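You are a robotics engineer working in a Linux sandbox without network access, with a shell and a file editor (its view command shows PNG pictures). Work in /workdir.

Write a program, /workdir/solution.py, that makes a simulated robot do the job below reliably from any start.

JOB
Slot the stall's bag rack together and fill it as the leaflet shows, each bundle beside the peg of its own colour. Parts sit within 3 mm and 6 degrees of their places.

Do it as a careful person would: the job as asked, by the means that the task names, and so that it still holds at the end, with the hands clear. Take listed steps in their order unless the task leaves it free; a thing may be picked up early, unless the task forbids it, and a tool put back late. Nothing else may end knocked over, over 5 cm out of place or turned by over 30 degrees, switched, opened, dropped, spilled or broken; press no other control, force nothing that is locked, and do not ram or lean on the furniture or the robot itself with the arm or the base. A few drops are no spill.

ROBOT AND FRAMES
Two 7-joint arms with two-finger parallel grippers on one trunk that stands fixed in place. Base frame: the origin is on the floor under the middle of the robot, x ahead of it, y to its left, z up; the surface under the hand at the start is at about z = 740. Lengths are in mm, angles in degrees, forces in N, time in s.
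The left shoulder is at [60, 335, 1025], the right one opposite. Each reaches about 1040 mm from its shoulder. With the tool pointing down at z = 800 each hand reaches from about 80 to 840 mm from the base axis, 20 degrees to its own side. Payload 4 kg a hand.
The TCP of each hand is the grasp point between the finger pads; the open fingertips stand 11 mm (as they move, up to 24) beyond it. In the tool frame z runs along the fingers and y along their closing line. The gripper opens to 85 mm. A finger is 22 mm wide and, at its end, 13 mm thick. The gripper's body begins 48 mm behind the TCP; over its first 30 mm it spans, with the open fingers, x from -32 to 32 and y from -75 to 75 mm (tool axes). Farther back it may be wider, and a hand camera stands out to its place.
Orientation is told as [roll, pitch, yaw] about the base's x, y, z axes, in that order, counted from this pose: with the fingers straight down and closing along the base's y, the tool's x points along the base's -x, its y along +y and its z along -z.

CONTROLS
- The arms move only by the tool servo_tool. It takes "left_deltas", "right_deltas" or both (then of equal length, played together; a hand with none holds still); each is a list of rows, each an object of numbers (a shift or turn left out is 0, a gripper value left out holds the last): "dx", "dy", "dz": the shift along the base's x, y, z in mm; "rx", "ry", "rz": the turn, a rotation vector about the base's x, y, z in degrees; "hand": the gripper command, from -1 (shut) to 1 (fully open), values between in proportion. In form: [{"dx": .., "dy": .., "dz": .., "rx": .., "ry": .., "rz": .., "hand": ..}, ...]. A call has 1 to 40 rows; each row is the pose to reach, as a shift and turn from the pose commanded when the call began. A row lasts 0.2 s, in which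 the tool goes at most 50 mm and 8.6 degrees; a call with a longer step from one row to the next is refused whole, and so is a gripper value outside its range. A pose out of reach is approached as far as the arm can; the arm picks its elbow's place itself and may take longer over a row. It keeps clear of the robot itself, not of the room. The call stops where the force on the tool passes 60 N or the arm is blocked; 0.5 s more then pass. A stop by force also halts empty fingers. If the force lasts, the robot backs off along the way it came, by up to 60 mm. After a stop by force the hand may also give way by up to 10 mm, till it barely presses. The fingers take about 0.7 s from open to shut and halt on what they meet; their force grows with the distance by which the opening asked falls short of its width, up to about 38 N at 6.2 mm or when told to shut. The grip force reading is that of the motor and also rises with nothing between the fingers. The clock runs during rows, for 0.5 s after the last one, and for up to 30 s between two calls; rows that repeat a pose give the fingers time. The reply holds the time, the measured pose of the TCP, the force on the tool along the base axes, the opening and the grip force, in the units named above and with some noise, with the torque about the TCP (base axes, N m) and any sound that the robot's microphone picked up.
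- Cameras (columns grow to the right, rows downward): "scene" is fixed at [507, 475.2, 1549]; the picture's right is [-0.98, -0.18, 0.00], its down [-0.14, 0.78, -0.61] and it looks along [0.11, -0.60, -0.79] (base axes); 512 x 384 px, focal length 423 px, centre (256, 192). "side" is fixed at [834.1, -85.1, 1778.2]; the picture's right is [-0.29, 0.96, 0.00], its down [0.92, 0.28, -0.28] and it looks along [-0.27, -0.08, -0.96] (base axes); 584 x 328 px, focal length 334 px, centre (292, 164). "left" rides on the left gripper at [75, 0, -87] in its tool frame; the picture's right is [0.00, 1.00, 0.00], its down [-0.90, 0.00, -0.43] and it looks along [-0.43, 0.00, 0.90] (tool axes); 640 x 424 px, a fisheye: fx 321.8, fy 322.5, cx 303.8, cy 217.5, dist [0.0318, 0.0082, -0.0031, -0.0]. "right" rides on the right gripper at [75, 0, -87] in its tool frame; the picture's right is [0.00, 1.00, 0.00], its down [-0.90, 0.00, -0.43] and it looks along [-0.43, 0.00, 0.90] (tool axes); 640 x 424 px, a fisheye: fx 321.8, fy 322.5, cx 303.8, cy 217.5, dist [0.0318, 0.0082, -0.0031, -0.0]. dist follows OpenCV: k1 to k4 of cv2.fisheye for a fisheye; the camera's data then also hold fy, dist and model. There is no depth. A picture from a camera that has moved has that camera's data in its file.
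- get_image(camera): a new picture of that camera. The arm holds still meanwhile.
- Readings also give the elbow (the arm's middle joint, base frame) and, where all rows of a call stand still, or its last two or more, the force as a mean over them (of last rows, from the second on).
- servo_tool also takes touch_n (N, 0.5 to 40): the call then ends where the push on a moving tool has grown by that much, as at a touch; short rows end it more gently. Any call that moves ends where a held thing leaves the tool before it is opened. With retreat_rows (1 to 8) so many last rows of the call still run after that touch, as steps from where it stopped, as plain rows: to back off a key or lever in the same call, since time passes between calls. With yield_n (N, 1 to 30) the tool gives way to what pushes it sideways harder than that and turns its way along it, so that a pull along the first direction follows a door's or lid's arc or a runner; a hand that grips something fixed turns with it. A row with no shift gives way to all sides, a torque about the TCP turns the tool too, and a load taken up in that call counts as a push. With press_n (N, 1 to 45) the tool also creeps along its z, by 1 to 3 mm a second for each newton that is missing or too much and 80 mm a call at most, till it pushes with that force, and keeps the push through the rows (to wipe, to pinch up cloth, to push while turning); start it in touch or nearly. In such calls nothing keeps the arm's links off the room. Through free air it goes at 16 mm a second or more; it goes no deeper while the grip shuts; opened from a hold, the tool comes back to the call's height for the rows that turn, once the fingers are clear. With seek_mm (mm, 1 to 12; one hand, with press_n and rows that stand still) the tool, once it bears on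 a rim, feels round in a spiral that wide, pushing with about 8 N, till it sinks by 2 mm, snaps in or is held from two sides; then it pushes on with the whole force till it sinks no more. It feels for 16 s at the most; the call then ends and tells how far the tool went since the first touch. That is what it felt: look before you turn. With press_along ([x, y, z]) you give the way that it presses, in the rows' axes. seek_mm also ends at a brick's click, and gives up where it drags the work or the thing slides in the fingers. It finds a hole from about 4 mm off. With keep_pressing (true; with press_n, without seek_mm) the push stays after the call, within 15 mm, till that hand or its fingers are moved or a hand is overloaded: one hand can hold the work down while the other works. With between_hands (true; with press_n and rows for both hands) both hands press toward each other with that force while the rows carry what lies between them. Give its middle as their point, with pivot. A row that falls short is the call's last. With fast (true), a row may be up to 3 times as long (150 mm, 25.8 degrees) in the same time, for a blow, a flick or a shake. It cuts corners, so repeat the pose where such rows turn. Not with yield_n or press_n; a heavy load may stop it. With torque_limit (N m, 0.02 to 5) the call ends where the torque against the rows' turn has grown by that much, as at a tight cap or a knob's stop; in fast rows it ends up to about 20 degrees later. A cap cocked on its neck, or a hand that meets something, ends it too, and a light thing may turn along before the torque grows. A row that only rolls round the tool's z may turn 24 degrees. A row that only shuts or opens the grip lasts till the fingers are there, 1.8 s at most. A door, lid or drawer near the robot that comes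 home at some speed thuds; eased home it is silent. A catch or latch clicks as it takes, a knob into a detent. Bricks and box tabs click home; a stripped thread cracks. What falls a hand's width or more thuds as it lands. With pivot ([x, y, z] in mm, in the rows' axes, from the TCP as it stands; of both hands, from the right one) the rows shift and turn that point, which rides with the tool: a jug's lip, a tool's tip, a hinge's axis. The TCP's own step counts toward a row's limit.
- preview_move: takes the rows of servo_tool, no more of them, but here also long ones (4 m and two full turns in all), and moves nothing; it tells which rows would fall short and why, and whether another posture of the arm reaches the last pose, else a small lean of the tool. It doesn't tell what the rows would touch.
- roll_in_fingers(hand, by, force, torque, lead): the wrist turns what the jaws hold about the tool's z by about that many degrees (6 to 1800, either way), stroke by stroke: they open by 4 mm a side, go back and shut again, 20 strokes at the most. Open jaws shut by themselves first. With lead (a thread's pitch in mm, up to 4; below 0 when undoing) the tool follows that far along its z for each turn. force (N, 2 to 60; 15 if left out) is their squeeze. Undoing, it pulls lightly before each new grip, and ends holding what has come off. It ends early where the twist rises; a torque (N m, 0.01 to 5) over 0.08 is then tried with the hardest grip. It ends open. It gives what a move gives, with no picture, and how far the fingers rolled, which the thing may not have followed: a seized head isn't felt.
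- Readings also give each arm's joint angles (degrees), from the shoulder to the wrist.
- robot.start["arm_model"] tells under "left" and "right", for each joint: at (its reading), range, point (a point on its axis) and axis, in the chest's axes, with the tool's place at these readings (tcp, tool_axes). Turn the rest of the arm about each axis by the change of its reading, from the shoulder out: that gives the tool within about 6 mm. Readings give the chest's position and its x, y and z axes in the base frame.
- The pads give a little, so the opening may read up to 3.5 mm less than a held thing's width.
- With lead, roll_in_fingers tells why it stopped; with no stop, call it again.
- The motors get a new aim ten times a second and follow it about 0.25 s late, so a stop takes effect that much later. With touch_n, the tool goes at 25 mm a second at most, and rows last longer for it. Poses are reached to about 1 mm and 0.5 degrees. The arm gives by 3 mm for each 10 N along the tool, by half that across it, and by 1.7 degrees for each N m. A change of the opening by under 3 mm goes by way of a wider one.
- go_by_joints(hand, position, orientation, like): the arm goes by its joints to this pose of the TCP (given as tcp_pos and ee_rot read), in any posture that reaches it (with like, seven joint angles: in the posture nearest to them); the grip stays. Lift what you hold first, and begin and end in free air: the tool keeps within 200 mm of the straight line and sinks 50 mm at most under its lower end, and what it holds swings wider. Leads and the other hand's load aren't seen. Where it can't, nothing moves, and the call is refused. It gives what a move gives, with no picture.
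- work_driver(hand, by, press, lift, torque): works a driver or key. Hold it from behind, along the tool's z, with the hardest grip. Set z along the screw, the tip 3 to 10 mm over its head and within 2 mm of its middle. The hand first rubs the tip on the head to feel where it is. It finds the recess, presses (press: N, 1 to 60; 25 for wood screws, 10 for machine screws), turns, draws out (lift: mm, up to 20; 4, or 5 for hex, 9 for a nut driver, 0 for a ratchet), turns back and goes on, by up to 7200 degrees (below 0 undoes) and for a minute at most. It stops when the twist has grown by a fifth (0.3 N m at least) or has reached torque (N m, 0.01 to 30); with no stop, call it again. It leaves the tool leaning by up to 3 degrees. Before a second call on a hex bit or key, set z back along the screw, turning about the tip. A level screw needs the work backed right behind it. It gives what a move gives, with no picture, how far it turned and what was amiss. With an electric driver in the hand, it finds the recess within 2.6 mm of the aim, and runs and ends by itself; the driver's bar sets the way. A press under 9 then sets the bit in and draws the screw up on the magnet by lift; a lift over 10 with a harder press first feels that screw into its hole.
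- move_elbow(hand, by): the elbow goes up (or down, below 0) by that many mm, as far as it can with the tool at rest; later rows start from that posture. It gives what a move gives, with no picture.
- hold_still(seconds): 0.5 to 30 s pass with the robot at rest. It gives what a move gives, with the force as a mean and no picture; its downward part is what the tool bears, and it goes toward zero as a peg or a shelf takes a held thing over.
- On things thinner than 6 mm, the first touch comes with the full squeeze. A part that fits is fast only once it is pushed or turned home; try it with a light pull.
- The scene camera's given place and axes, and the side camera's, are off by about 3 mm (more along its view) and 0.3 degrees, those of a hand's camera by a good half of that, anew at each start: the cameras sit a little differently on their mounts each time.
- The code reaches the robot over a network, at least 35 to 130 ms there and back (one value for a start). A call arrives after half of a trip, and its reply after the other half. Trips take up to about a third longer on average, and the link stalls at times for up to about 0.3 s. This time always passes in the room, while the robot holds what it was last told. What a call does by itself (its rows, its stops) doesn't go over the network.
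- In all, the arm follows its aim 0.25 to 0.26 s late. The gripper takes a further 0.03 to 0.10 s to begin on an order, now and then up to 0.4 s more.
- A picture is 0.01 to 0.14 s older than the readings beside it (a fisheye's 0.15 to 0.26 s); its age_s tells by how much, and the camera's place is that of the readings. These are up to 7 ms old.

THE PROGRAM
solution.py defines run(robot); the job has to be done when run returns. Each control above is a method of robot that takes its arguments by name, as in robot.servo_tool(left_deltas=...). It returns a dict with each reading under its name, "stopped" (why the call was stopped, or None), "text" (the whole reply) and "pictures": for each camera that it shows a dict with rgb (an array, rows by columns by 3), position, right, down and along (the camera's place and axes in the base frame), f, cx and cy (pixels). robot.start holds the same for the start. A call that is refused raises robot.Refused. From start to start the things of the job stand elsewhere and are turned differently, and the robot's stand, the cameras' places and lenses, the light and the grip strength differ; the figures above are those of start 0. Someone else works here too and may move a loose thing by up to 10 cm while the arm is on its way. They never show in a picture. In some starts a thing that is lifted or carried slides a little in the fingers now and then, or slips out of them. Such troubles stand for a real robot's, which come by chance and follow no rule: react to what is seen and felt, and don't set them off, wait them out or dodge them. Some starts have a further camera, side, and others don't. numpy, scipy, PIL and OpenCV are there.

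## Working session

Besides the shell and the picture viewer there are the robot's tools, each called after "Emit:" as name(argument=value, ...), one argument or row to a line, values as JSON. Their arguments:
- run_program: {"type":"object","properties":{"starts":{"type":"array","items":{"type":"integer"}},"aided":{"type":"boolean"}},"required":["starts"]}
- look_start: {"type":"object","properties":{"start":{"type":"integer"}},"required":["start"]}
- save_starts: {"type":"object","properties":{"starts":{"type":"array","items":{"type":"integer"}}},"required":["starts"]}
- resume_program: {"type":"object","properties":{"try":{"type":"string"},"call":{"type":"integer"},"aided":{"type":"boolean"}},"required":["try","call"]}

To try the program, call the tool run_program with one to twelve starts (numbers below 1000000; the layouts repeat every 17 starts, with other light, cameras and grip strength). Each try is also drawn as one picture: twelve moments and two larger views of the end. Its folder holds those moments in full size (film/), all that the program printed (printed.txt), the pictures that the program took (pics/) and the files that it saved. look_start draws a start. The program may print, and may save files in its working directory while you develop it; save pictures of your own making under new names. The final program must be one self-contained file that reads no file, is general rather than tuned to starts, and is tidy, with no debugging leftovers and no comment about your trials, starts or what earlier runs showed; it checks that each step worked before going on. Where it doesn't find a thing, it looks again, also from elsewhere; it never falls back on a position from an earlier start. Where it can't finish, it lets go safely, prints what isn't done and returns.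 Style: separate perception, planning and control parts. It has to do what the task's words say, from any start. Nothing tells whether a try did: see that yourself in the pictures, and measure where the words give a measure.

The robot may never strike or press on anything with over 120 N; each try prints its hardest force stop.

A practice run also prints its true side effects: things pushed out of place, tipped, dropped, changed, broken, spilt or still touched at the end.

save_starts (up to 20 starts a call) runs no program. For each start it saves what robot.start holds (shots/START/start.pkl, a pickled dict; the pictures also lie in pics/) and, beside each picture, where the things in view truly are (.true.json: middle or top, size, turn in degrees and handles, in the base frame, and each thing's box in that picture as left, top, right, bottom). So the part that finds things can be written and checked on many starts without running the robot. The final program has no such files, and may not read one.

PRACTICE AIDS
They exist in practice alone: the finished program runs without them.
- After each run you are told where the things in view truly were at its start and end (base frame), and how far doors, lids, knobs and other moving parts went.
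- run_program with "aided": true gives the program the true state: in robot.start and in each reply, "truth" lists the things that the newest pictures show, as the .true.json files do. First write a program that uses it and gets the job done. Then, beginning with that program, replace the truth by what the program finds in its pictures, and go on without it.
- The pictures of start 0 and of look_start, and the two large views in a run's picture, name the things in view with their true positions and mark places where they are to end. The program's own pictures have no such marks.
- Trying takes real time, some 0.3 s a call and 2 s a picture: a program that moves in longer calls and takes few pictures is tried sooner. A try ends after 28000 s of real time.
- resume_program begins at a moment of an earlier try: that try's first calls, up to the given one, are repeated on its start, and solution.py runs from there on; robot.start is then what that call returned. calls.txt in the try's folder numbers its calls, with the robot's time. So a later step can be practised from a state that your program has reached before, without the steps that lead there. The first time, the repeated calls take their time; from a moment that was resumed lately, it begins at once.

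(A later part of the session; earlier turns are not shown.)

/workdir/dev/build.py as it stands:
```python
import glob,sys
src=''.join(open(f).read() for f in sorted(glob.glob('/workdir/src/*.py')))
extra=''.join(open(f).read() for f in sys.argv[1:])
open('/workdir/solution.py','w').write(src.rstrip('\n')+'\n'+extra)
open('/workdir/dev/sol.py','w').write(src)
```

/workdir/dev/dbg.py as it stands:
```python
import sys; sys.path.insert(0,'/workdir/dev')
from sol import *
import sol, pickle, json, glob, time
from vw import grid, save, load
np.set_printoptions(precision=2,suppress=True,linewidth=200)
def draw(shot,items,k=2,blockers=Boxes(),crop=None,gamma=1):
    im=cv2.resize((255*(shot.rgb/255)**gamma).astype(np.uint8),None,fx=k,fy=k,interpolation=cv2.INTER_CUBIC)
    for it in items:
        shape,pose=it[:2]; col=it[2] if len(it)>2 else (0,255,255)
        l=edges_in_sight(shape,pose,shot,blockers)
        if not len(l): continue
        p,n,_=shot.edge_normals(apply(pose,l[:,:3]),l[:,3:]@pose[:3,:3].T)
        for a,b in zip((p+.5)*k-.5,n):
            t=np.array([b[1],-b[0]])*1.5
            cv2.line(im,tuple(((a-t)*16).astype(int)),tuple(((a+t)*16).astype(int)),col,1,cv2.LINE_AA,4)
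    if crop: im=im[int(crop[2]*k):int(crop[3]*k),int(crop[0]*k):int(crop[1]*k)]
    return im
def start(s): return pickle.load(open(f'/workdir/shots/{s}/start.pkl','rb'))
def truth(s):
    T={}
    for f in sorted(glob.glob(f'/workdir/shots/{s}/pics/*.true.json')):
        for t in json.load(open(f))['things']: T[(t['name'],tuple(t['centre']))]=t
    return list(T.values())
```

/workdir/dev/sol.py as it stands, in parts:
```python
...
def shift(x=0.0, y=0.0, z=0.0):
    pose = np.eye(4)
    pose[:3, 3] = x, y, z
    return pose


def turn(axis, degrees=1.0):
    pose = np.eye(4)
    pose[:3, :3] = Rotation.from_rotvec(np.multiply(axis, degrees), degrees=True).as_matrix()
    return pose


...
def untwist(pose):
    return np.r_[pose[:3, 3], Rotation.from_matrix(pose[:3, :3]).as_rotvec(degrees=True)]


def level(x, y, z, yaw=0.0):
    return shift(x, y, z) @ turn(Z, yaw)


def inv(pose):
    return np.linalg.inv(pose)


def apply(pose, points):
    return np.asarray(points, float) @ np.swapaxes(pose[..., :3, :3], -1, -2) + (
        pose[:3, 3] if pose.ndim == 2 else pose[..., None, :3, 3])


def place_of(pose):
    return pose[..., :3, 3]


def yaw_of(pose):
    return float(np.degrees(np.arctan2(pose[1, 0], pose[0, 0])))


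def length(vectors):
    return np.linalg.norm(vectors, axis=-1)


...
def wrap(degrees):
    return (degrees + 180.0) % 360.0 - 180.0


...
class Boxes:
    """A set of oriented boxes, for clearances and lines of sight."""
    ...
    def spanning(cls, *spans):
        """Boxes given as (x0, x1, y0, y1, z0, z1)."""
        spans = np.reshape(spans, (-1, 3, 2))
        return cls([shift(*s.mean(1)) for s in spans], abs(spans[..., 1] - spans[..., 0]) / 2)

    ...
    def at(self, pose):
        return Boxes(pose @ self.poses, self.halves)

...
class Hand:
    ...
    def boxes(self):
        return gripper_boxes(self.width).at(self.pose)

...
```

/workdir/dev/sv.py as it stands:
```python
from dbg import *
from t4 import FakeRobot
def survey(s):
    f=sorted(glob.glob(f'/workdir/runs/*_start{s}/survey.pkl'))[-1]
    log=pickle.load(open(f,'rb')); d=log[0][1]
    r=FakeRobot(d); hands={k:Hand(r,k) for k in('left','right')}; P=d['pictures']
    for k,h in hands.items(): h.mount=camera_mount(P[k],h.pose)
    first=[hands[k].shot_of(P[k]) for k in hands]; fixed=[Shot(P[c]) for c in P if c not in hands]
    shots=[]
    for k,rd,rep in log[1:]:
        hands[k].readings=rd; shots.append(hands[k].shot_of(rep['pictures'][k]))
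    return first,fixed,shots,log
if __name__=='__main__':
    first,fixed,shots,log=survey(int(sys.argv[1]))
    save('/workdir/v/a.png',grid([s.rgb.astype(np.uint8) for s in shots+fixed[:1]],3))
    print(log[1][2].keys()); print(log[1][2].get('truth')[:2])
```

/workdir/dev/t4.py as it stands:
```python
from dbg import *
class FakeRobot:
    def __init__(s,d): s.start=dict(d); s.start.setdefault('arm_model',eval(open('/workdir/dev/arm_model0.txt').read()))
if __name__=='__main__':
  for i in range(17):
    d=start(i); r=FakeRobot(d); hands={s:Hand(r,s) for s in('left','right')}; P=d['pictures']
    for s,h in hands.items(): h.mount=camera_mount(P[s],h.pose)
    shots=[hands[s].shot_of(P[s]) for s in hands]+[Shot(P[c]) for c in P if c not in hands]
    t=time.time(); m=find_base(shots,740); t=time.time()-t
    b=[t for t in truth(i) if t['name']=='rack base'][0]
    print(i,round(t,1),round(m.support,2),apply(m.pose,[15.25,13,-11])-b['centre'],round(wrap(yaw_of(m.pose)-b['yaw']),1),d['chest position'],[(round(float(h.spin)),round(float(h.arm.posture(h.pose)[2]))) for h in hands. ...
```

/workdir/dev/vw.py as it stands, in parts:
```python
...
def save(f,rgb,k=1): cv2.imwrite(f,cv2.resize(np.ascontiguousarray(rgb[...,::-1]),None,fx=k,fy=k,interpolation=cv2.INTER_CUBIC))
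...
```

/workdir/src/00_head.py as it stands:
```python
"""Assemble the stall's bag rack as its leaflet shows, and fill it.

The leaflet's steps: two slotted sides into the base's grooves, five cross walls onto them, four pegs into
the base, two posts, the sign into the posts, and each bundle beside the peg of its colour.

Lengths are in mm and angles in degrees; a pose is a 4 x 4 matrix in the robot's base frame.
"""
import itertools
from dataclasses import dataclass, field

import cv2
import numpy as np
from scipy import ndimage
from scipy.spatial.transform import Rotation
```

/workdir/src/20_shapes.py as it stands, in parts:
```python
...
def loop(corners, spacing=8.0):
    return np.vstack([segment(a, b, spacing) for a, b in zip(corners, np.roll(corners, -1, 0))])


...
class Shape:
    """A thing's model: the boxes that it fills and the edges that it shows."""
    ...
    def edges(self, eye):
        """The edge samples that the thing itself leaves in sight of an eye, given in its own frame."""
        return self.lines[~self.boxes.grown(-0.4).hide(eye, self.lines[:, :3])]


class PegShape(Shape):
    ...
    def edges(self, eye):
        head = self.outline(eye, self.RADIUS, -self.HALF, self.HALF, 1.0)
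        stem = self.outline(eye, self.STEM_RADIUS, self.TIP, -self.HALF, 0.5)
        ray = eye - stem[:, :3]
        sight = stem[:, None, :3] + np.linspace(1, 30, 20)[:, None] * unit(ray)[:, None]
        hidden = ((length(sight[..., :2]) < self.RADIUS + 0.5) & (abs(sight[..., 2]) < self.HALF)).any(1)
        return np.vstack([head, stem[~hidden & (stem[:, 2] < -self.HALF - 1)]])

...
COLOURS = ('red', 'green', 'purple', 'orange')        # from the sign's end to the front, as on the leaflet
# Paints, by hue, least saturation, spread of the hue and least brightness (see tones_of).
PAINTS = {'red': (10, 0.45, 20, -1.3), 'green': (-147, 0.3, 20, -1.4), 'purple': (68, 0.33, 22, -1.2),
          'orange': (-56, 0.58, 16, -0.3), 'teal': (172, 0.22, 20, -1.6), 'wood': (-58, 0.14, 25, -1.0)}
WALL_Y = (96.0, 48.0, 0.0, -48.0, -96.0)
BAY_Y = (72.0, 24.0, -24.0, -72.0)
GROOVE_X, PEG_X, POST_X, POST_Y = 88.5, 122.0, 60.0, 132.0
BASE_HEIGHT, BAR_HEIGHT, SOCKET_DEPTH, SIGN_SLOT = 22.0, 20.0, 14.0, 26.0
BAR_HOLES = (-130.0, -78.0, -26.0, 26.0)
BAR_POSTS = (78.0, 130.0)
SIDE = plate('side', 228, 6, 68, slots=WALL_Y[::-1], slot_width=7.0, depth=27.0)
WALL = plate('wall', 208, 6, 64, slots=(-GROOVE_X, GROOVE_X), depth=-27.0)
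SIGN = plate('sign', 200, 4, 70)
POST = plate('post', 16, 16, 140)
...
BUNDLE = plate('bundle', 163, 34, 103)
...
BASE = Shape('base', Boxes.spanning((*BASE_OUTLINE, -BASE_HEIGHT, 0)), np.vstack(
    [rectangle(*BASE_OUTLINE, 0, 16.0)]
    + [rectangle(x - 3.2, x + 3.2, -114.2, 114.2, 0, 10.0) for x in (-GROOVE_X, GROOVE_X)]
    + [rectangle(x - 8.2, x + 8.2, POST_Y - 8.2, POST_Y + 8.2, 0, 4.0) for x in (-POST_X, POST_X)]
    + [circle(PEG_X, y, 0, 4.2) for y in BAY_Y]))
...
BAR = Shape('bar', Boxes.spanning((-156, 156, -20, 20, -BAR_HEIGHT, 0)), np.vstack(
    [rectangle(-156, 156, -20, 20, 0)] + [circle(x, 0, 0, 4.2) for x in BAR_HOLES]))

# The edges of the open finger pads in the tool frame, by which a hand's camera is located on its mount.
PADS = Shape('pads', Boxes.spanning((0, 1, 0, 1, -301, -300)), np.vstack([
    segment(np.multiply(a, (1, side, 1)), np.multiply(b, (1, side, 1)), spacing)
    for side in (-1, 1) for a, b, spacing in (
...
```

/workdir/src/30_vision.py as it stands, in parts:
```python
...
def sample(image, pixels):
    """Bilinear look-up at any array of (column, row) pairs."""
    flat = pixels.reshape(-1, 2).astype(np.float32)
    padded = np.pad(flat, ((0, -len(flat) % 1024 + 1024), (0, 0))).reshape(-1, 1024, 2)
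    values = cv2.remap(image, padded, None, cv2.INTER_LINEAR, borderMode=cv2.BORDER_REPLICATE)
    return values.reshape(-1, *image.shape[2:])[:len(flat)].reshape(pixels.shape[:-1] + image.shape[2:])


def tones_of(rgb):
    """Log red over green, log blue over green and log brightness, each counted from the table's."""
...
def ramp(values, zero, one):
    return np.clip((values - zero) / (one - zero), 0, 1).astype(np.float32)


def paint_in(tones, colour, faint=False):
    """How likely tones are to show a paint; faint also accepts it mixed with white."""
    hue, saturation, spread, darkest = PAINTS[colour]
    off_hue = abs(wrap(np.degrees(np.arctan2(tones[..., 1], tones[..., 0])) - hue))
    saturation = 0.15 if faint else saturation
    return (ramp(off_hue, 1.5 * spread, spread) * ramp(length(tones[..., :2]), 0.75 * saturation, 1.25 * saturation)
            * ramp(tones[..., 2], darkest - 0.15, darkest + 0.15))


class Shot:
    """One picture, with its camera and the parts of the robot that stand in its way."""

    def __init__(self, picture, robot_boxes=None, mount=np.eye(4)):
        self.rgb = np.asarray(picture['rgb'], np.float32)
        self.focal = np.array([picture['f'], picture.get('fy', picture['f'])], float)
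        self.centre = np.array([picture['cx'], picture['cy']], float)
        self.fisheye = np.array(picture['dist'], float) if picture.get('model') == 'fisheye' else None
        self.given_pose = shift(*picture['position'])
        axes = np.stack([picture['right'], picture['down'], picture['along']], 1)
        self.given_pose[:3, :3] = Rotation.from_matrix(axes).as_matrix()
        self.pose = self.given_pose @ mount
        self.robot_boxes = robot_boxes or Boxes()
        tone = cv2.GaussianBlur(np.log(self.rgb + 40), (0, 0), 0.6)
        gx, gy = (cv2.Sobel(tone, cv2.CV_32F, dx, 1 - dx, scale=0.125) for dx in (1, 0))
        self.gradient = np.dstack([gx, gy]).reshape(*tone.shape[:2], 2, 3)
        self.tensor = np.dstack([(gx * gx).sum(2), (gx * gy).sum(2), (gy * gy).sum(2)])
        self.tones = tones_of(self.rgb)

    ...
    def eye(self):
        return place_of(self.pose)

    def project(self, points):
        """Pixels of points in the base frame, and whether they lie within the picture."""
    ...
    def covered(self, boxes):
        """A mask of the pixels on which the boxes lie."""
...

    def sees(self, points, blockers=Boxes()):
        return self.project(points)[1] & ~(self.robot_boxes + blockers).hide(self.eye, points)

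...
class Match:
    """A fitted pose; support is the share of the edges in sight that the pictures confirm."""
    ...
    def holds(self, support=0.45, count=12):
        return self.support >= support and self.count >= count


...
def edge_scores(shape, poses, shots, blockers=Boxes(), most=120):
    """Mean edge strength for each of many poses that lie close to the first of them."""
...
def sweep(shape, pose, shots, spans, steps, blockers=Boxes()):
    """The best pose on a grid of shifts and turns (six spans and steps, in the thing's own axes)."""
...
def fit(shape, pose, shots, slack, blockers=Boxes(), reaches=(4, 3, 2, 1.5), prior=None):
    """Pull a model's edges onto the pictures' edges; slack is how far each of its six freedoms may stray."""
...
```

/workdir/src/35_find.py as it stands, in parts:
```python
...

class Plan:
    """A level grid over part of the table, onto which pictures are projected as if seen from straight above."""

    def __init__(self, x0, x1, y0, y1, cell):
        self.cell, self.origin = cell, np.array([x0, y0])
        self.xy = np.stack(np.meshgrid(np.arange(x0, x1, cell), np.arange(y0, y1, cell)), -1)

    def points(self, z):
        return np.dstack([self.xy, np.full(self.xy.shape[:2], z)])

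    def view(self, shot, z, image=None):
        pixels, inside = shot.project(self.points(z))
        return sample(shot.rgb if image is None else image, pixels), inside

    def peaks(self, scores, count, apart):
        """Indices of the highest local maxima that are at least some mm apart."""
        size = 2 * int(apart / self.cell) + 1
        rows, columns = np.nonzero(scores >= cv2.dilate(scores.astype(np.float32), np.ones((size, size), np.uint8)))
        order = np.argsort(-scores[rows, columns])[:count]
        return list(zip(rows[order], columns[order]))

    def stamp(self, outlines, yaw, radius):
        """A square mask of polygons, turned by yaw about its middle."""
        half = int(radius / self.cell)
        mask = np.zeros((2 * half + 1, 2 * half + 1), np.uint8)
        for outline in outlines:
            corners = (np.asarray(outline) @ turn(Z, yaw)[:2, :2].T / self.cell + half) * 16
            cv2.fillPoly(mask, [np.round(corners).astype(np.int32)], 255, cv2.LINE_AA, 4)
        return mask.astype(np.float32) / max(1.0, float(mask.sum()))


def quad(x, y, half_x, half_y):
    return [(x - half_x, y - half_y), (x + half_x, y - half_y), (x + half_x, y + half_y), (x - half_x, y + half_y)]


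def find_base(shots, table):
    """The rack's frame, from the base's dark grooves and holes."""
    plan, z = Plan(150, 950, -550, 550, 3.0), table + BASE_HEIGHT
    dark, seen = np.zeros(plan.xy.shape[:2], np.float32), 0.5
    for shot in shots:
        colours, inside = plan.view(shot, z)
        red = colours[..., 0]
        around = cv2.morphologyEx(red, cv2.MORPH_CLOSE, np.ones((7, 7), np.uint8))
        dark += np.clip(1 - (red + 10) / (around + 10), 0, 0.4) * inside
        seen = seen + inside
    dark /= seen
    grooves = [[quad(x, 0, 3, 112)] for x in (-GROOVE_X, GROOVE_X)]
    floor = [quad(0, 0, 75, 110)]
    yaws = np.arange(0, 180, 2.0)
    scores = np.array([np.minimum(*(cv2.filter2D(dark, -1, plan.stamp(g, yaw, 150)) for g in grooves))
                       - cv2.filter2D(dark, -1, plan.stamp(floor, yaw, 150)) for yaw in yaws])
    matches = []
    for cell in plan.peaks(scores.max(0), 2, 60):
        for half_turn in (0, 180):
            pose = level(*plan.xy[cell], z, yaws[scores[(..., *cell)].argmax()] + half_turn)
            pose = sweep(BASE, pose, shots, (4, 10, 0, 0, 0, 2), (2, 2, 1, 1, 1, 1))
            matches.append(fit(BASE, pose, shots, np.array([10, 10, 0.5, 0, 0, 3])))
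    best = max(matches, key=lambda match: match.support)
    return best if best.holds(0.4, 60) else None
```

View /workdir/v/a.png

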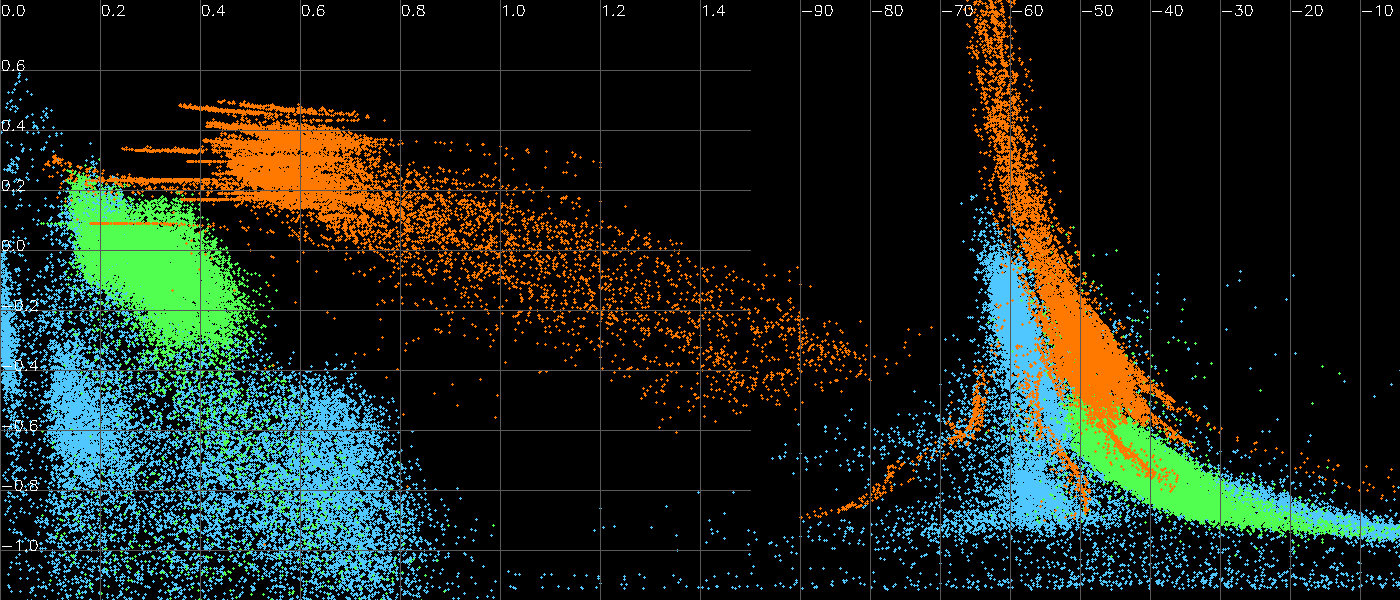

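```bash
cd /workdir; python3 - <<'E'
p='src/30_vision.py'; s=open(p).read()
a=s.index('def paint_in'); b=s.index('class Shot')
s=s[:a]+'''def paint_in(tones, colour, faint=False):
    """How likely tones are to show a paint; faint also accepts it mixed with white."""
    hue, least, gloss = PAINTS[colour]
    off_hue = abs(wrap(np.degrees(np.arctan2(tones[..., 1], tones[..., 0])) - hue))
    saturation = length(tones[..., :2])
    vivid = ramp(saturation + gloss * tones[..., 2], least - 0.07, least + 0.07)
    if faint:
        vivid = ramp(saturation, 0.07, 0.15) * ramp(tones[..., 2], -0.15, 0.05)
    return ramp(off_hue, 32, 22) * vivid * ramp(tones[..., 2], -1.6, -1.3)


'''+s[b:]
s=s.replace('''    def sees(self''','''    def paint(self, colour):
        if colour not in self.paints:
            self.paints[colour] = paint_in(self.tones, colour)
        return self.paints[colour]

    def sees(self''').replace("self.tones = tones_of(self.rgb)","self.tones, self.paints = tones_of(self.rgb), {}")
open(p,'w').write(s)
p='src/20_shapes.py'; s=open(p).read()
a=s.index('# Paints, by hue'); b=s.index('WALL_Y =')
s=s[:a]+'''# Paints, by hue, least saturation and how far brightness makes up for saturation (see tones_of).
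PAINTS = {'red': (10, 0.45, 0), 'green': (-147, 0.3, 0), 'purple': (68, 0.33, 0), 'orange': (-54, 0.54, 0.7),
          'teal': (172, 0.22, 0), 'wood': (-52, 0.13, 0)}
'''+s[b:]
s=s.replace('''

# The edges of the open''','''
# The leaflet's board; its frame lies midway on its foot, with z up the board and x out of its back.
LEAFLET = Shape('leaflet', Boxes.spanning((0, 4, -210, 210, 0, 300)),
                loop([(0, -210, 0), (0, 210, 0), (0, 210, 300), (0, -210, 300)], 14.0))
LEAFLET_LEAN = 30.0

# The edges of the open''')
open(p,'w').write(s)

p='src/35_find.py'; s=open(p).read()
s=s.replace('''    def peaks(self''','''    def blend(self, shots, z, layer):
        """The mean over the shots of an image made from each, seen on the level z."""
        total, seen = 0.0, 0.3
        for shot in shots:
            pixels, inside = shot.project(self.points(z))
            weight = inside * (1 - sample(shot.masked, pixels))
            total, seen = total + weight * sample(layer(shot), pixels), seen + weight
        return (total / seen).astype(np.float32)

    def correlate(self, image, outlines, yaw):
        """The image's mean within polygons that are turned by yaw and laid on each cell in turn."""
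        return cv2.filter2D(image, -1, self.stamp(outlines, yaw, length(np.vstack(outlines)).max() + 2 * self.cell))

    def poses(self, score, yaws, z, count, apart):
        """The level poses at which score(yaw), an image, peaks."""
        scores = np.array([score(yaw) for yaw in yaws])
        return [level(*self.xy[cell], z, yaws[scores[(..., *cell)].argmax()])
                for cell in self.peaks(scores.max(0), count, apart)]

    def peaks(self''')
a=s.index('    def view('); b=s.index('    def blend')
s=s[:a]+s[b:]
a=s.index('def find_base')
s=s[:a]+'''def dark_lines(shot):
    """How much darker each pixel is than its surroundings, for grooves and holes."""
    red = cv2.GaussianBlur(shot.rgb[..., 0], (0, 0), 0.5) + 10
    size = 2 * int(7 * shot.focal[0] / (shot.eye[2] - TABLE) + 1.5) + 1
    return np.clip(1 - red / cv2.morphologyEx(red, cv2.MORPH_CLOSE, np.ones((size, size), np.uint8)), 0, 0.4)


def settle(shape, pose, shots, blockers=Boxes(), span=6.0):
    """Fit a thing that stands level, from a pose that is some mm and a few degrees off."""
    pose = sweep(shape, pose, shots, (span, span, 0, 0, 0, 3), (span / 4, span / 4, 1, 1, 1, 1), blockers)
    return fit(shape, pose, shots, np.array([span, span, 0.3, 0, 0, 3]), blockers, (3, 2, 1.5))


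def best_of(matches, support, count=12):
    return max((match for match in matches if match.holds(support, count)), key=lambda match: match.support,
               default=None)


def find_base(shots, blockers=Boxes()):
    """The rack's frame, from the base's dark grooves and holes."""
    plan, z = Plan(*WORKSPACE, 3.0), TABLE + BASE_HEIGHT
    dark = plan.blend(shots, z, dark_lines)

    def score(yaw):
        grooves = [plan.correlate(dark, [quad(x, 0, 3, 112)], yaw) for x in (-GROOVE_X, GROOVE_X)]
        return np.minimum(*grooves) - plan.correlate(dark, [quad(0, 0, 75, 110)], yaw)

    return best_of((settle(BASE, pose @ turn(Z, half_turn), shots, blockers, 10.0)
                    for pose in plan.poses(score, np.arange(0, 180, 2.0), z, 2, 60) for half_turn in (0, 180)), 0.4, 60)


def find_bar(shots, blockers):
    """The bar, as a strip of wood with bare table on both sides."""
    plan, z = Plan(*WORKSPACE, 3.0), TABLE + BAR_HEIGHT
    wood = plan.blend(shots, z, lambda shot: shot.paint('wood'))

    def score(yaw):
        flanks = [plan.correlate(wood, [quad(0, y, 150, 5)], yaw) for y in (-29, 29)]
        ends = plan.correlate(wood, [quad(x, 0, 6, 16) for x in (-166, 166)], yaw)
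        return plan.correlate(wood, [quad(0, 0, 153, 17)], yaw) - 0.6 * np.maximum(*flanks) - 0.2 * ends

    return best_of((settle(BAR, pose @ turn(Z, half_turn), shots, blockers, 8.0)
                    for pose in plan.poses(score, np.arange(0, 180, 2.0), z, 3, 60) for half_turn in (0, 180)), 0.4, 40)


def find_leaflet(shots, rack):
    """The leaflet's board, as a tall white sheet behind the base."""
    x, y, _ = place_of(rack)
    grid = np.array(list(itertools.product(np.arange(120, 420, 10), np.arange(-240, 240, 12), np.arange(-36, 37, 4))))
    poses = np.tile(shift(x, y, TABLE + 4), (len(grid), 1, 1))
    poses[:, :2, 3] += grid[:, :2]
    poses[:, :3, :3] = Rotation.from_euler('ZY', np.c_[grid[:, 2], np.full(len(grid), LEAFLET_LEAN)], True).as_matrix()
    rim = LEAFLET.lines[::3]
    outward = np.cross(rim[:, 3:], X)
    scores = 0.0
    for shot in shots:
        paper = shot.tones[..., 2] + 2 * shot.tones[..., 1] - 2 * length(shot.tones[..., :2] - (0, 0.1))
        paper = cv2.GaussianBlur(cv2.morphologyEx(paper, cv2.MORPH_CLOSE, np.ones((5, 5), np.uint8)), (0, 0), 1.5)
        (inner, seen), (outer, _) = (shot.project(apply(poses, rim[:, :3] + k * outward)) for k in (-12, 12))
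        scores = scores + (np.clip(sample(paper, inner) - sample(paper, outer), -0.25, 0.25) * seen).mean(1)
    pose = sweep(LEAFLET, poses[np.argmax(scores)], shots, (9, 12, 0, 0, 0, 3), (3, 4, 1, 1, 1, 1))
    return best_of([fit(LEAFLET, pose, shots, np.array([10, 10, 5, 1, 2, 3]))], 0.3, 40)


def find_upright_bundle(colour, shots, blockers):
    """A bundle that stands on its long edge, from the band across its tinted top."""
    plan, z = Plan(*WORKSPACE, 3.0), TABLE + BUNDLE.size[2]
    band = plan.blend(shots, z, lambda shot: shot.paint(colour))
    tint = plan.blend(shots, z, lambda shot: paint_in(cv2.GaussianBlur(shot.tones, (0, 0), 2.0), colour, faint=True))

    def score(yaw):
        halves = [plan.correlate(tint, [quad(x, 0, 32, 15)], yaw) for x in (-49, 49)]
        around = [quad(0, y, 80, 4) for y in (-25, 25)] + [quad(x, 0, 4, 15) for x in (-89, 89)]
        return (plan.correlate(band, [quad(0, 0, 14, 16)], yaw) + np.minimum(*halves)
                - 0.5 * plan.correlate(band, [quad(x, 0, 4, 15) for x in (-21, 21)], yaw)
                - 0.7 * plan.correlate(tint, around, yaw))

    return best_of((settle(BUNDLE, pose, shots, blockers)
                    for pose in plan.poses(score, np.arange(0, 180, 4.0), z - BUNDLE.size[2] / 2, 1, 60)), 0.3, 40)


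def find_stored_plates(shape, colour, count, shots, blockers):
    """Plates that stand on edge in their stand, from the bright lines of their top edges."""
    plan, z = Plan(*WORKSPACE, 2.0), TABLE + STAND_FLOOR + shape.size[2]
    lines = plan.blend(shots, z, lambda shot: paint_in(shot.tones, colour) * np.exp(shot.tones[..., 2]))
    half = shape.size[0] / 2

    def score(yaw):
        flanks = [plan.correlate(lines, [quad(0, y, half, 2)], yaw) for y in (-8, 8)]
        return plan.correlate(lines, [quad(0, 0, half, 2)], yaw) - 0.7 * np.maximum(*flanks)

    return [settle(shape, pose, shots, blockers, 4.0)
            for pose in plan.poses(score, np.arange(0, 180, 2.0), z - shape.size[2] / 2, count, 24)]
'''
open(p,'w').write(s)
p='src/30_vision.py'; s=open(p).read()
s=s.replace('''    def paint(self''','''    @cached_property
    def masked(self):
        return self.covered(self.robot_boxes).astype(np.float32)

    def paint(self''')
open(p,'w').write(s)
p='src/00_head.py'; s=open(p).read()
s=s.replace("import dataclass, field\n","import dataclass, field\nfrom functools import cached_property\n")
open(p,'w').write(s)
p='src/20_shapes.py'; s=open(p).read()
s=s.replace("BAR_HOLES =","TABLE, STAND_FLOOR = 740.0, 6.0\nWORKSPACE = (180, 980, -700, 560)\nBAR_HOLES =",1)
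open(p,'w').write(s)
E
python3 dev/build.py; cd dev; cat > f1.py <<'E'
from sv import *
def err(m,t,half=True):
    if m is None: return 'NONE'
    d=inv(level(*t['centre'],t['yaw']))@m.pose
    y=yaw_of(d); y=wrap(2*y)/2 if half else y
    return '%.2f(%.1f %.1f %.1f|%.1f)'%(m.support,*place_of(d),y)
if __name__=='__main__':
  for s in map(int,sys.argv[1:]):
    first,fixed,shots,log=survey(s); tr=truth(s); N=lambda n:sorted([t for t in tr if n in t['name']],key=lambda t:t['centre'][0])
    t0=time.time(); b=find_base(first+fixed); b=settle(BASE,b.pose,shots); t1=time.time()
    bb=Match(b.pose@shift(15.25,13,-11),b.support,0)
    print(s,'base',err(bb,N('base')[0],False),end=' ')
    lf=find_leaflet(fixed,b.pose); t2=time.time(); print('leaf',lf and (round(lf.support,2),place_of(lf.pose)-N('base')[0]['centre'],round(yaw_of(lf.pose))))
    B={c:find_upright_bundle(c,shots[5:],Boxes()) for c in COLOURS}; t3=time.time()
    print('   bundles',*[err(B[c],N(c+' bag')[0]) if c!='red' else B[c] and '%.2f'%B[c].support for c in COLOURS])
    blk=sum((BUNDLE.boxes.at(m.pose) for m in B.values() if m),Boxes())
    bar=find_bar(shots[4:],blk); t4=time.time()
    print('   bar',bar and err(Match(bar.pose@shift(130,0,56),bar.support,0),dict(N('post')[1],yaw=0),False))
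    out=[]
    for shp,c,n,nm in ((SIDE,'teal',2,'slotted'),(WALL,'wood',5,'cross'),(SIGN,'orange',1,'stall')):
        ms=sorted(find_stored_plates(shp,c,n,shots[:4],Boxes()),key=lambda m:m.pose[0,3]); out+=[err(m,t) for m,t in zip(ms,N(nm))]
    print('   ',*out); print('    t',np.diff([t0,t1,t2,t3,t4,time.time()]))
E
python3 f1.py 0 1 13
```

```text
0 base 0.73(1.3 -0.5 0.1|-0.1) leaf (0.81, array([246.88, 106.52, -14.91]), -9)
   bundles 0.60 0.58(0.7 0.4 0.3|0.0) 0.70(0.4 -0.5 0.7|0.1) 0.68(-0.0 0.2 0.8|0.4)
   bar 0.54(0.1 0.7 -0.3|0.0)
    0.49(0.8 0.2 -0.3|-0.2) 0.48(1.0 0.1 -0.3|-0.3) 0.64(-0.9 -0.8 0.2|-0.1) 0.68(-0.1 39.3 -0.1|-0.0) 0.60(-1.1 39.4 -0.1|-0.1) 0.36(140.8 2.8 0.0|-89.2) 0.54(-6.7 125.2 0.1|-0.2) 0.53(1.4 2.2 0.0|0.1)
    t [ 6.21  1.7  30.97 10.73 41.31]
1 base 0.81(0.7 0.7 -0.7|-0.3) leaf (0.98, array([246.18,  42.06,  -4.22]), -9)
   bundles 0.65 0.64(-0.5 0.0 0.1|-0.0) 0.60(-0.7 -0.2 0.4|0.1) 0.70(0.9 0.5 0.5|0.5)
   bar 0.61(0.3 -0.5 -0.2|0.1)
    0.60(0.5 0.8 -0.7|-0.1) 0.57(0.3 0.7 -0.4|-0.1) 0.63(-0.6 40.3 0.1|-0.0) 0.58(0.7 40.0 0.0|-0.0) 0.63(-0.1 39.7 0.2|-0.1) 0.62(11.5 40.9 -0.5|-0.2) 0.61(-14.5 123.8 -0.0|-0.1) 0.51(-0.7 1.8 -0.4|-0.3)
    t [ 5.8   0.69 28.52  8.18 34.21]
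13 base 0.66(0.1 -0.0 -0.4|0.4) leaf (0.89, array([197.43, 112.56, -11.39]), 6)
   bundles 0.57 0.58(-0.2 0.3 0.3|0.8) 0.54(-1.2 -1.1 0.3|-0.9) 0.64(-0.8 -1.1 0.8|0.2)
   bar 0.47(-256.1 0.6 -0.0|179.8)
    0.62(1.3 -0.1 -0.0|-0.1) 0.60(0.8 -0.1 0.0|-0.0) 0.65(1.0 40.6 0.2|0.1) 0.66(-1.6 40.3 0.3|0.1) 0.71(3.4 40.4 0.2|0.9) 0.74(-1.7 40.3 0.3|-0.9) 0.51(-2.9 124.2 0.1|-0.2) 0.75(-1.0 1.7 0.2|0.0)
    t [ 6.13  0.63 27.61  8.09 33.2 ]
```

```bash
cd /workdir/dev; cat > p1.py <<'E'
from sv import *
import cProfile,pstats
first,fixed,shots,log=survey(1)
cProfile.run("find_upright_bundle('red',shots[5:],Boxes());find_stored_plates(WALL,'wood',5,shots[:4],Boxes())",'/tmp/prof')
pstats.Stats('/tmp/prof').sort_stats('tottime').print_stats(8)
print(cv2.getNumThreads(),cv2.__version__)
E
python3 p1.py | tail -20; uptime
```

```text
Mon Dec 21 07:14:14 2026    /tmp/prof

         103347 function calls in 21.654 seconds

   Ordered by: internal time
   List reduced from 237 to 8 due to restriction <8>

   ncalls  tottime  percall  cumtime  percall filename:lineno(function)
      495   16.994    0.034   16.994    0.034 {filter2D}
     1632    1.874    0.001    1.874    0.001 {built-in method numpy.array}
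      566    0.845    0.001    1.128    0.002 /workdir/dev/sol.py:378(project)
     4469    0.364    0.000    0.364    0.000 {method 'reduce' of 'numpy.ufunc' objects}
      156    0.364    0.002    0.364    0.002 {built-in method numpy.ascontiguousarray}
       90    0.070    0.001   11.333    0.126 /workdir/dev/sol.py:671(score)
      292    0.068    0.000    0.068    0.000 {remap}


2 4.12.0
 07:14:14 up 58 min,  0 users,  load average: 0.80, 0.72, 0.54
```

```bash
cd /workdir; python3 - <<'E'
p='src/35_find.py'; s=open(p).read()
a=s.index('class Plan'); b=s.index('def dark_lines')
s=s[:a]+'''class Plan:
    """A level grid over part of the table, onto which pictures are projected as if seen from straight above."""

    def __init__(self, area, z, cell):
        x0, x1, y0, y1 = area
        self.cell, self.z = cell, z
        self.points = np.stack(np.meshgrid(np.arange(x0, x1, cell), np.arange(y0, y1, cell), [z]), -1)[:, :, 0]

    def blend(self, shots, layer):
        """The mean over the shots of an image that is made from each."""
        total, seen = 0.0, 0.3
        for shot in shots:
            pixels, inside = shot.project(self.points)
            weight = inside * (1 - sample(shot.masked, pixels))
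            total, seen = total + weight * sample(layer(shot), pixels), seen + weight
        return (total / seen).astype(np.float32)

    def search(self, images, score, yaws, count, apart):
        """The level poses at which a score peaks.

        The score is given one function for each image, which takes a rectangle in the sought thing's axes as
        (x, y, half length, half width) and returns the image's mean over it for every place of the thing.
        """
        rows, columns = self.points.shape[:2]
        side = int(np.hypot(rows, columns)) + 2

        def means_of(image):
            def mean(x, y, half_x, half_y):
                size = [2 * int(round(half / self.cell - 0.5)) + 1 for half in (half_x, half_y)]
                return np.roll(cv2.blur(image, size), (-round(y / self.cell), -round(x / self.cell)), (0, 1))
            return mean

        scores = []
        for yaw in yaws:
            warp = cv2.getRotationMatrix2D((columns / 2, rows / 2), float(yaw), 1.0)
            warp[:, 2] += (side - columns) / 2, (side - rows) / 2
            turned = score(*(means_of(cv2.warpAffine(image, warp, (side, side))) for image in images))
            scores.append(cv2.warpAffine(turned, warp, (columns, rows), flags=cv2.INTER_LINEAR | cv2.WARP_INVERSE_MAP))
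        scores = np.array(scores)
        best = scores.max(0)
        found = []
        for _ in range(count):
            cell = np.unravel_index(best.argmax(), best.shape)
            found.append(level(*self.points[cell], yaws[scores[(..., *cell)].argmax()]))
            best[(abs(apply(inv(found[-1]), self.points)[..., :2]) < apart).all(-1)] = -np.inf
        return found


def area_round(pose, half_x, half_y=None):
    x, y, _ = place_of(pose)
    half_y = half_y or half_x
    return x - half_x, x + half_x, y - half_y, y + half_y


'''+s[b:]
a=s.index('def find_base'); b=s.index('def find_leaflet')
s=s[:a]+'''def find_base(shots, area, blockers=Boxes()):
    """The rack's frame, from the base's dark grooves and holes."""
    def score(dark):
        return np.minimum(dark(-GROOVE_X, 0, 3, 112), dark(GROOVE_X, 0, 3, 112)) - dark(0, 0, 75, 110)

    plan = Plan(area, TABLE + BASE_HEIGHT, 3.0)
    poses = plan.search([plan.blend(shots, dark_lines)], score, np.arange(0, 180, 2.0), 2, 60)
    return best_of((settle(BASE, pose @ turn(Z, half_turn), shots, blockers, 10.0)
                    for pose in poses for half_turn in (0, 180)), 0.4, 60)


def find_bar(shots, area, blockers):
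    """The bar, as a strip of wood with bare table around it; its x points to the end with the posts."""
    def score(wood):
        return (wood(0, 0, 153, 17) - 0.6 * np.maximum(wood(0, -29, 150, 5), wood(0, 29, 150, 5))
                - 0.1 * (wood(-166, 0, 6, 16) + wood(166, 0, 6, 16)))

    def posts_seen(pose):
        return sum(edge_scores(POST, post_in_bar(pose, x)[None], shots, blockers)[0] for x in BAR_POSTS)

    plan = Plan(area, TABLE + BAR_HEIGHT, 3.0)
    poses = plan.search([plan.blend(shots, lambda shot: shot.paint('wood'))], score, np.arange(0, 180, 2.0), 3, 60)
    match = best_of((settle(BAR, pose, shots, blockers, 8.0) for pose in poses), 0.3, 40)
    return match and settle(BAR, max(match.pose, match.pose @ turn(Z, 180), key=posts_seen), shots, blockers, 2.0)


def post_in_bar(bar, x):
    return bar @ level(x, 0, POST.size[2] / 2 - SOCKET_DEPTH, 90)


'''+s[b:]
a=s.index('def find_upright_bundle')
s=s[:a]+'''def find_upright_bundle(colour, shots, area, blockers):
    """A bundle that stands on its long edge, from the band across its tinted top."""
    def score(band, tint):
        return (band(0, 0, 14, 16) - 0.25 * (band(-21, 0, 4, 15) + band(21, 0, 4, 15))
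                + np.minimum(tint(-49, 0, 32, 15), tint(49, 0, 32, 15))
                - 0.25 * (tint(0, -25, 80, 4) + tint(0, 25, 80, 4)) - 0.1 * (tint(-89, 0, 4, 15) + tint(89, 0, 4, 15)))

    plan = Plan(area, TABLE + BUNDLE.size[2], 3.0)
    band = plan.blend(shots, lambda shot: shot.paint(colour))
    tint = plan.blend(shots, lambda shot: paint_in(cv2.GaussianBlur(shot.tones, (0, 0), 2.0), colour, faint=True))
    pose, = plan.search([band, tint], score, np.arange(0, 180, 4.0), 1, 60)
    return best_of([settle(BUNDLE, pose @ shift(z=-BUNDLE.size[2] / 2), shots, blockers)], 0.3, 40)


def find_stored_plates(shape, colour, count, shots, area, blockers, yaws=np.arange(0, 180, 2.0)):
    """Plates that stand on edge in their stand, from the bright lines of their top edges."""
    def score(lines):
        half = shape.size[0] / 2
        return lines(0, 0, half, 3) - 0.7 * np.maximum(lines(0, -8, half, 3), lines(0, 8, half, 3))

    def bright(shot):
        others = np.maximum(shot.paint('orange'), shot.covered(blockers)) if colour == 'wood' else 0
        return (shot.paint(colour) * (1 - others) * np.exp(shot.tones[..., 2])).astype(np.float32)

    plan = Plan(area, TABLE + STAND_FLOOR + shape.size[2], 2.0)
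    poses = plan.search([plan.blend(shots, bright)], score, yaws, count, (200, 24))
    poses = [pose @ shift(z=-shape.size[2] / 2) for pose in poses]
    neighbours = [shape.boxes.at(pose) for pose in poses]
    matches = [settle(shape, pose, shots, sum(neighbours[:i] + neighbours[i + 1:], blockers))
               for i, pose in enumerate(poses)]
    return [match for match in matches if match.holds(0.4, 30)]
'''
open(p,'w').write(s)
E
python3 dev/build.py; cd dev; cat > f1.py <<'E'
from sv import *
def err(m,t,half=True):
    if m is None: return 'NONE'
    d=inv(level(*t['centre'],t['yaw']))@m.pose
    y=yaw_of(d); y=wrap(2*y)/2 if half else y
    return '%.2f(%.1f %.1f %.1f|%.1f)'%(m.support,*place_of(d),y)
if __name__=='__main__':
  res={}
  for s in map(int,sys.argv[1:]):
    first,fixed,shots,log=survey(s); tr=truth(s); N=lambda n:sorted([t for t in tr if n in t['name']],key=lambda t:t['centre'][0])
    t0=time.time(); b=find_base(first+fixed,WORKSPACE); b=settle(BASE,b.pose,shots); t1=time.time()
    bb=Match(b.pose@shift(15.25,13,-11),b.support,0); x,y,_=place_of(bb.pose)
    print(s,'base',err(bb,N('base')[0],False),end=' ')
    lf=find_leaflet(fixed,b.pose); t2=time.time(); print('leaf',lf and (round(lf.support,2),(place_of(lf.pose)-N('base')[0]['centre']).round(),round(yaw_of(lf.pose))),end=' ')
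    right=(x-280,x+400,y-560,y-100); left=(x-280,x+300,y+100,y+460)
    B={c:find_upright_bundle(c,shots[5:],right,Boxes()) for c in COLOURS}; t3=time.time()
    blk=sum((BUNDLE.boxes.at(m.pose) for m in B.values() if m),Boxes())
    bar=find_bar(shots[4:],right,blk); t4=time.time()
    print('bar',bar and err(Match(bar.pose@shift(130,0,56),bar.support,0),dict(N('post')[1],yaw=0),False))
    print('   bundles',*[err(B[c],N(c+' bag')[0]) if c!='red' else B[c] and '%.2f'%B[c].support for c in COLOURS])
    out=[]; pb=Boxes(); yaws=np.arange(0,180,2.); PL=[]
    for shp,c,n,nm in ((SIDE,'teal',2,'slotted'),(SIGN,'orange',1,'stall'),(WALL,'wood',5,'cross')):
        ms=sorted(find_stored_plates(shp,c,n,shots[:4],left,pb,yaws),key=lambda m:m.pose[0,3]); out+=[err(m,t) for m,t in zip(ms,N(nm))]+['MISSING']*(n-len(ms))
        pb=sum((shp.boxes.at(m.pose) for m in ms),pb); PL+=[(shp.name,m.pose) for m in ms]
        if shp is SIDE: yaws=yaw_of(ms[0].pose)+np.arange(-4,5.)
    print('   ',*out); 
    if s<2: print('    t',np.diff([t0,t1,t2,t3,t4,time.time()]))
    pickle.dump(dict(rack=b.pose,leaf=lf and lf.pose,bar=bar.pose,B={c:m.pose for c,m in B.items()},PL=PL),open(f'/workdir/dev/lay{s}.pkl','wb'))
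E
(python3 f1.py 0 1 2 3 4 5 6 7 8 > /tmp/a.txt 2>&1 & python3 f1.py 9 10 11 12 13 14 15 16 > /tmp/b.txt 2>&1; wait); cat /tmp/a.txt /tmp/b.txt
```

```text
0 base 0.41(-29.3 0.4 0.3|179.9) leaf (0.82, array([247., 107., -15.]), -9) bar 0.55(0.2 0.7 -0.6|0.1)
   bundles 0.60 0.60(0.6 1.0 0.2|0.5) 0.69(0.3 -0.5 0.7|0.1) 0.67(-0.0 0.2 0.8|0.4)
    0.49(0.8 0.2 -0.3|-0.2) 0.49(0.9 0.3 -0.3|-0.2) 0.54(-1.5 2.4 0.1|-0.1) 0.68(-0.8 -0.6 0.1|-0.0) 0.70(0.1 -0.7 0.1|-0.0) 0.67(-0.1 -0.7 -0.1|-0.0) 0.60(-1.1 -0.6 -0.1|-0.1) 0.59(0.4 0.2 -0.1|-0.3)
    t [2.18 2.84 3.77 2.16 2.58]
1 base 0.81(0.7 0.7 -0.7|-0.3) leaf (0.98, array([246.,  42.,  -4.]), -9) bar 0.61(0.3 -0.4 -0.4|0.1)
   bundles 0.67 0.61(-0.1 -0.2 0.2|-0.2) 0.60(-0.6 -0.2 0.4|0.1) 0.71(0.9 0.5 0.5|0.5)
    0.60(0.5 0.8 -0.7|-0.1) 0.59(0.3 0.7 -0.4|-0.1) 0.53(-0.8 2.0 -0.4|-0.5) 0.63(-0.6 0.6 -0.0|0.0) 0.62(-0.7 0.3 0.1|-0.0) 0.59(0.7 0.0 0.1|-0.0) 0.63(0.1 -0.2 0.0|-0.1) 0.62(0.5 0.9 -0.5|-0.2)
    t [1.79 0.71 3.12 1.65 2.68]
2 base 0.80(0.0 1.5 -0.3|0.2) leaf None bar 0.57(-0.4 -0.7 -0.9|-0.1)
   bundles 0.38 0.49(-1.1 0.2 0.4|-0.3) 0.51(0.7 0.9 0.4|0.8) 0.48(-0.3 1.3 0.4|-0.1)
    0.67(1.0 0.9 -0.4|-0.2) 0.67(0.9 0.9 -0.3|-0.2) 0.80(-0.2 2.4 -0.0|-0.3) 0.81(0.0 0.9 0.1|0.1) 0.67(43.3 0.8 -0.1|-0.2) 0.86(0.5 0.7 -0.2|-0.1) 0.85(0.8 0.7 -0.3|-0.1) 0.86(-0.2 0.8 -0.3|-0.1)
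3 base 0.77(0.3 -0.3 -0.3|-0.4) leaf (0.93, array([289.,   0., -11.]), -1) bar 0.29(-231.7 82.7 -0.0|175.7)
   bundles 0.67 0.63(1.1 0.9 0.4|0.5) 0.58(-0.3 0.3 0.2|-0.4) 0.71(0.0 -1.3 0.1|0.1)
    0.59(1.6 0.7 0.1|-0.2) 0.59(1.2 0.8 0.0|-0.2) 0.65(1.5 2.1 0.0|-0.5) 0.67(1.4 -0.8 -0.3|-0.6) 0.59(10.8 -0.9 -0.4|0.4) 0.65(-0.3 -0.8 -0.4|-0.0) 0.70(1.6 0.5 0.0|-0.3) 0.70(1.7 0.6 -0.1|-0.2)
Traceback (most recent call last):
  File "/workdir/dev/f1.py", line 11, in <module>
    t0=time.time(); b=find_base(first+fixed,WORKSPACE); b=settle(BASE,b.pose,shots); t1=time.time()
                                                                      ^^^^^^
AttributeError: 'NoneType' object has no attribute 'pose'
9 base 0.81(0.6 1.1 -0.2|-0.1) leaf (0.71, array([266.,  36.,  -8.]), 4) bar 0.38(30.5 -0.5 -0.3|-0.2)
   bundles 0.60 0.70(-0.9 -1.9 0.6|0.1) 0.59(0.7 -0.3 0.0|-0.2) 0.60(0.3 0.3 0.8|0.2)
    0.61(1.0 0.8 -0.0|-0.1) 0.65(1.1 0.9 -0.1|-0.1) 0.62(0.9 1.1 -0.1|-0.1) 0.54(-0.9 1.1 0.2|-0.3) 0.63(-0.6 0.7 0.2|-0.1) 0.60(1.3 0.9 0.2|-0.2) 0.69(0.5 0.7 0.2|-0.1) 0.69(0.5 0.8 0.1|-0.2)
10 base 0.85(0.4 -1.0 -0.3|0.4) leaf (0.85, array([231.,  -3.,  -6.]), 2) bar 0.71(-0.5 -0.4 -0.3|0.0)
   bundles 0.60 0.62(0.2 0.5 0.6|0.7) 0.60(-0.2 -0.3 0.6|0.1) 0.71(-0.1 -0.1 0.8|0.2)
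    0.51(49.3 0.9 -0.2|-0.1) 0.70(1.1 1.2 -0.5|-0.1) 0.76(0.4 2.9 -0.3|-0.0) 0.72(-0.4 0.5 0.3|0.1) 0.81(-0.3 0.5 0.1|0.1) 0.76(-0.2 0.5 0.1|-0.0) 0.76(-0.1 0.5 -0.0|-0.1) 0.79(0.2 0.7 -0.1|-0.2)
11 base 0.79(0.5 -0.0 0.0|0.0) leaf (0.94, array([206.,  24.,   3.]), -3) bar 0.66(-0.1 0.2 -0.9|0.2)
   bundles 0.64 0.53(-0.4 -0.4 0.6|0.2) 0.35(47.0 -0.7 0.4|-0.3) 0.46(0.3 2.7 0.6|-2.1)
    0.63(-0.8 0.6 -0.4|-0.0) 0.63(-1.1 0.6 -0.3|-0.1) 0.69(1.0 1.9 -0.0|0.0) 0.74(-0.7 0.1 0.0|-0.1) 0.79(-0.8 0.3 -0.0|-0.1) 0.73(1.8 0.2 -0.1|-0.1) 0.80(1.6 0.2 -0.1|-0.1) 0.78(1.0 0.3 -0.1|-0.1)
12 base 0.86(0.9 0.5 0.2|-0.2) leaf (0.82, array([269.,   8.,   4.]), -5) bar 0.72(0.3 -0.1 -0.4|0.1)
   bundles None 0.70(1.0 -0.1 0.7|0.2) NONE NONE
    0.63(0.6 -0.0 -0.4|0.1) MISSING 0.69(0.4 1.3 -0.0|0.1) 0.56(55.8 40.0 0.3|-0.2) 0.46(80.9 79.7 0.2|0.1) 0.53(29.2 204.1 0.2|0.0) MISSING MISSING
Traceback (most recent call last):
  File "/workdir/dev/f1.py", line 28, in <module>
    pickle.dump(dict(rack=b.pose,leaf=lf and lf.pose,bar=bar.pose,B={c:m.pose for c,m in B.items()},PL=PL),open(f'/workdir/dev/lay{s}.pkl','wb'))
                                                                       ^^^^^^
AttributeError: 'NoneType' object has no attribute 'pose'
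```

```bash
cd /workdir/dev; cat > d1.py <<'E'
from sv import *
ims=[]
for s in (0,4):
    first,fixed,shots,log=survey(s); tr=truth(s); b=[t for t in tr if 'base' in t['name']][0]
    plan=Plan(area_round(shift(*b['centre']),240),762,3.); d=plan.blend(first+fixed,dark_lines)
    ims.append(cv2.resize(np.dstack([(d*600).clip(0,255).astype(np.uint8)]*3),None,fx=2.6,fy=2.6))
    def score(dark): return np.minimum(dark(-GROOVE_X, 0, 3, 112), dark(GROOVE_X, 0, 3, 112)) - dark(0, 0, 75, 110)
    print([ (place_of(p)-b['centre'],yaw_of(p)) for p in plan.search([d],score,np.arange(0,180,2.),2,60)])
first,fixed,shots,log=survey(12)
ims+=[s.rgb.astype(np.uint8) for s in (first[0],first[1],shots[0],shots[6])]
print([untwist(inv(s.given_pose)@s.pose) for s in first+shots[:1]+shots[6:7]])
save('/workdir/v/a.png',grid(ims,3))
E
python3 d1.py
```

```text
[(array([ 0., 12., 11.]), 88.0), (array([-81.,  15.,  11.]), 88.0)]
[(array([-9., 21., 11.]), 89.99999999999999), (array([ 84., -72.,  11.]), 152.0)]
[array([-0.63, -1.74, -2.25, -0.07,  0.23,  0.16]), array([ 2.37,  2.21, -1.19,  0.12,  0.06,  0.3 ]), array([ 0.29, -0.2 , -1.97,  0.05,  0.11,  0.02]), array([-0.81,  0.7 , -0.94,  0.06, -0.01,  0.19])]
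```

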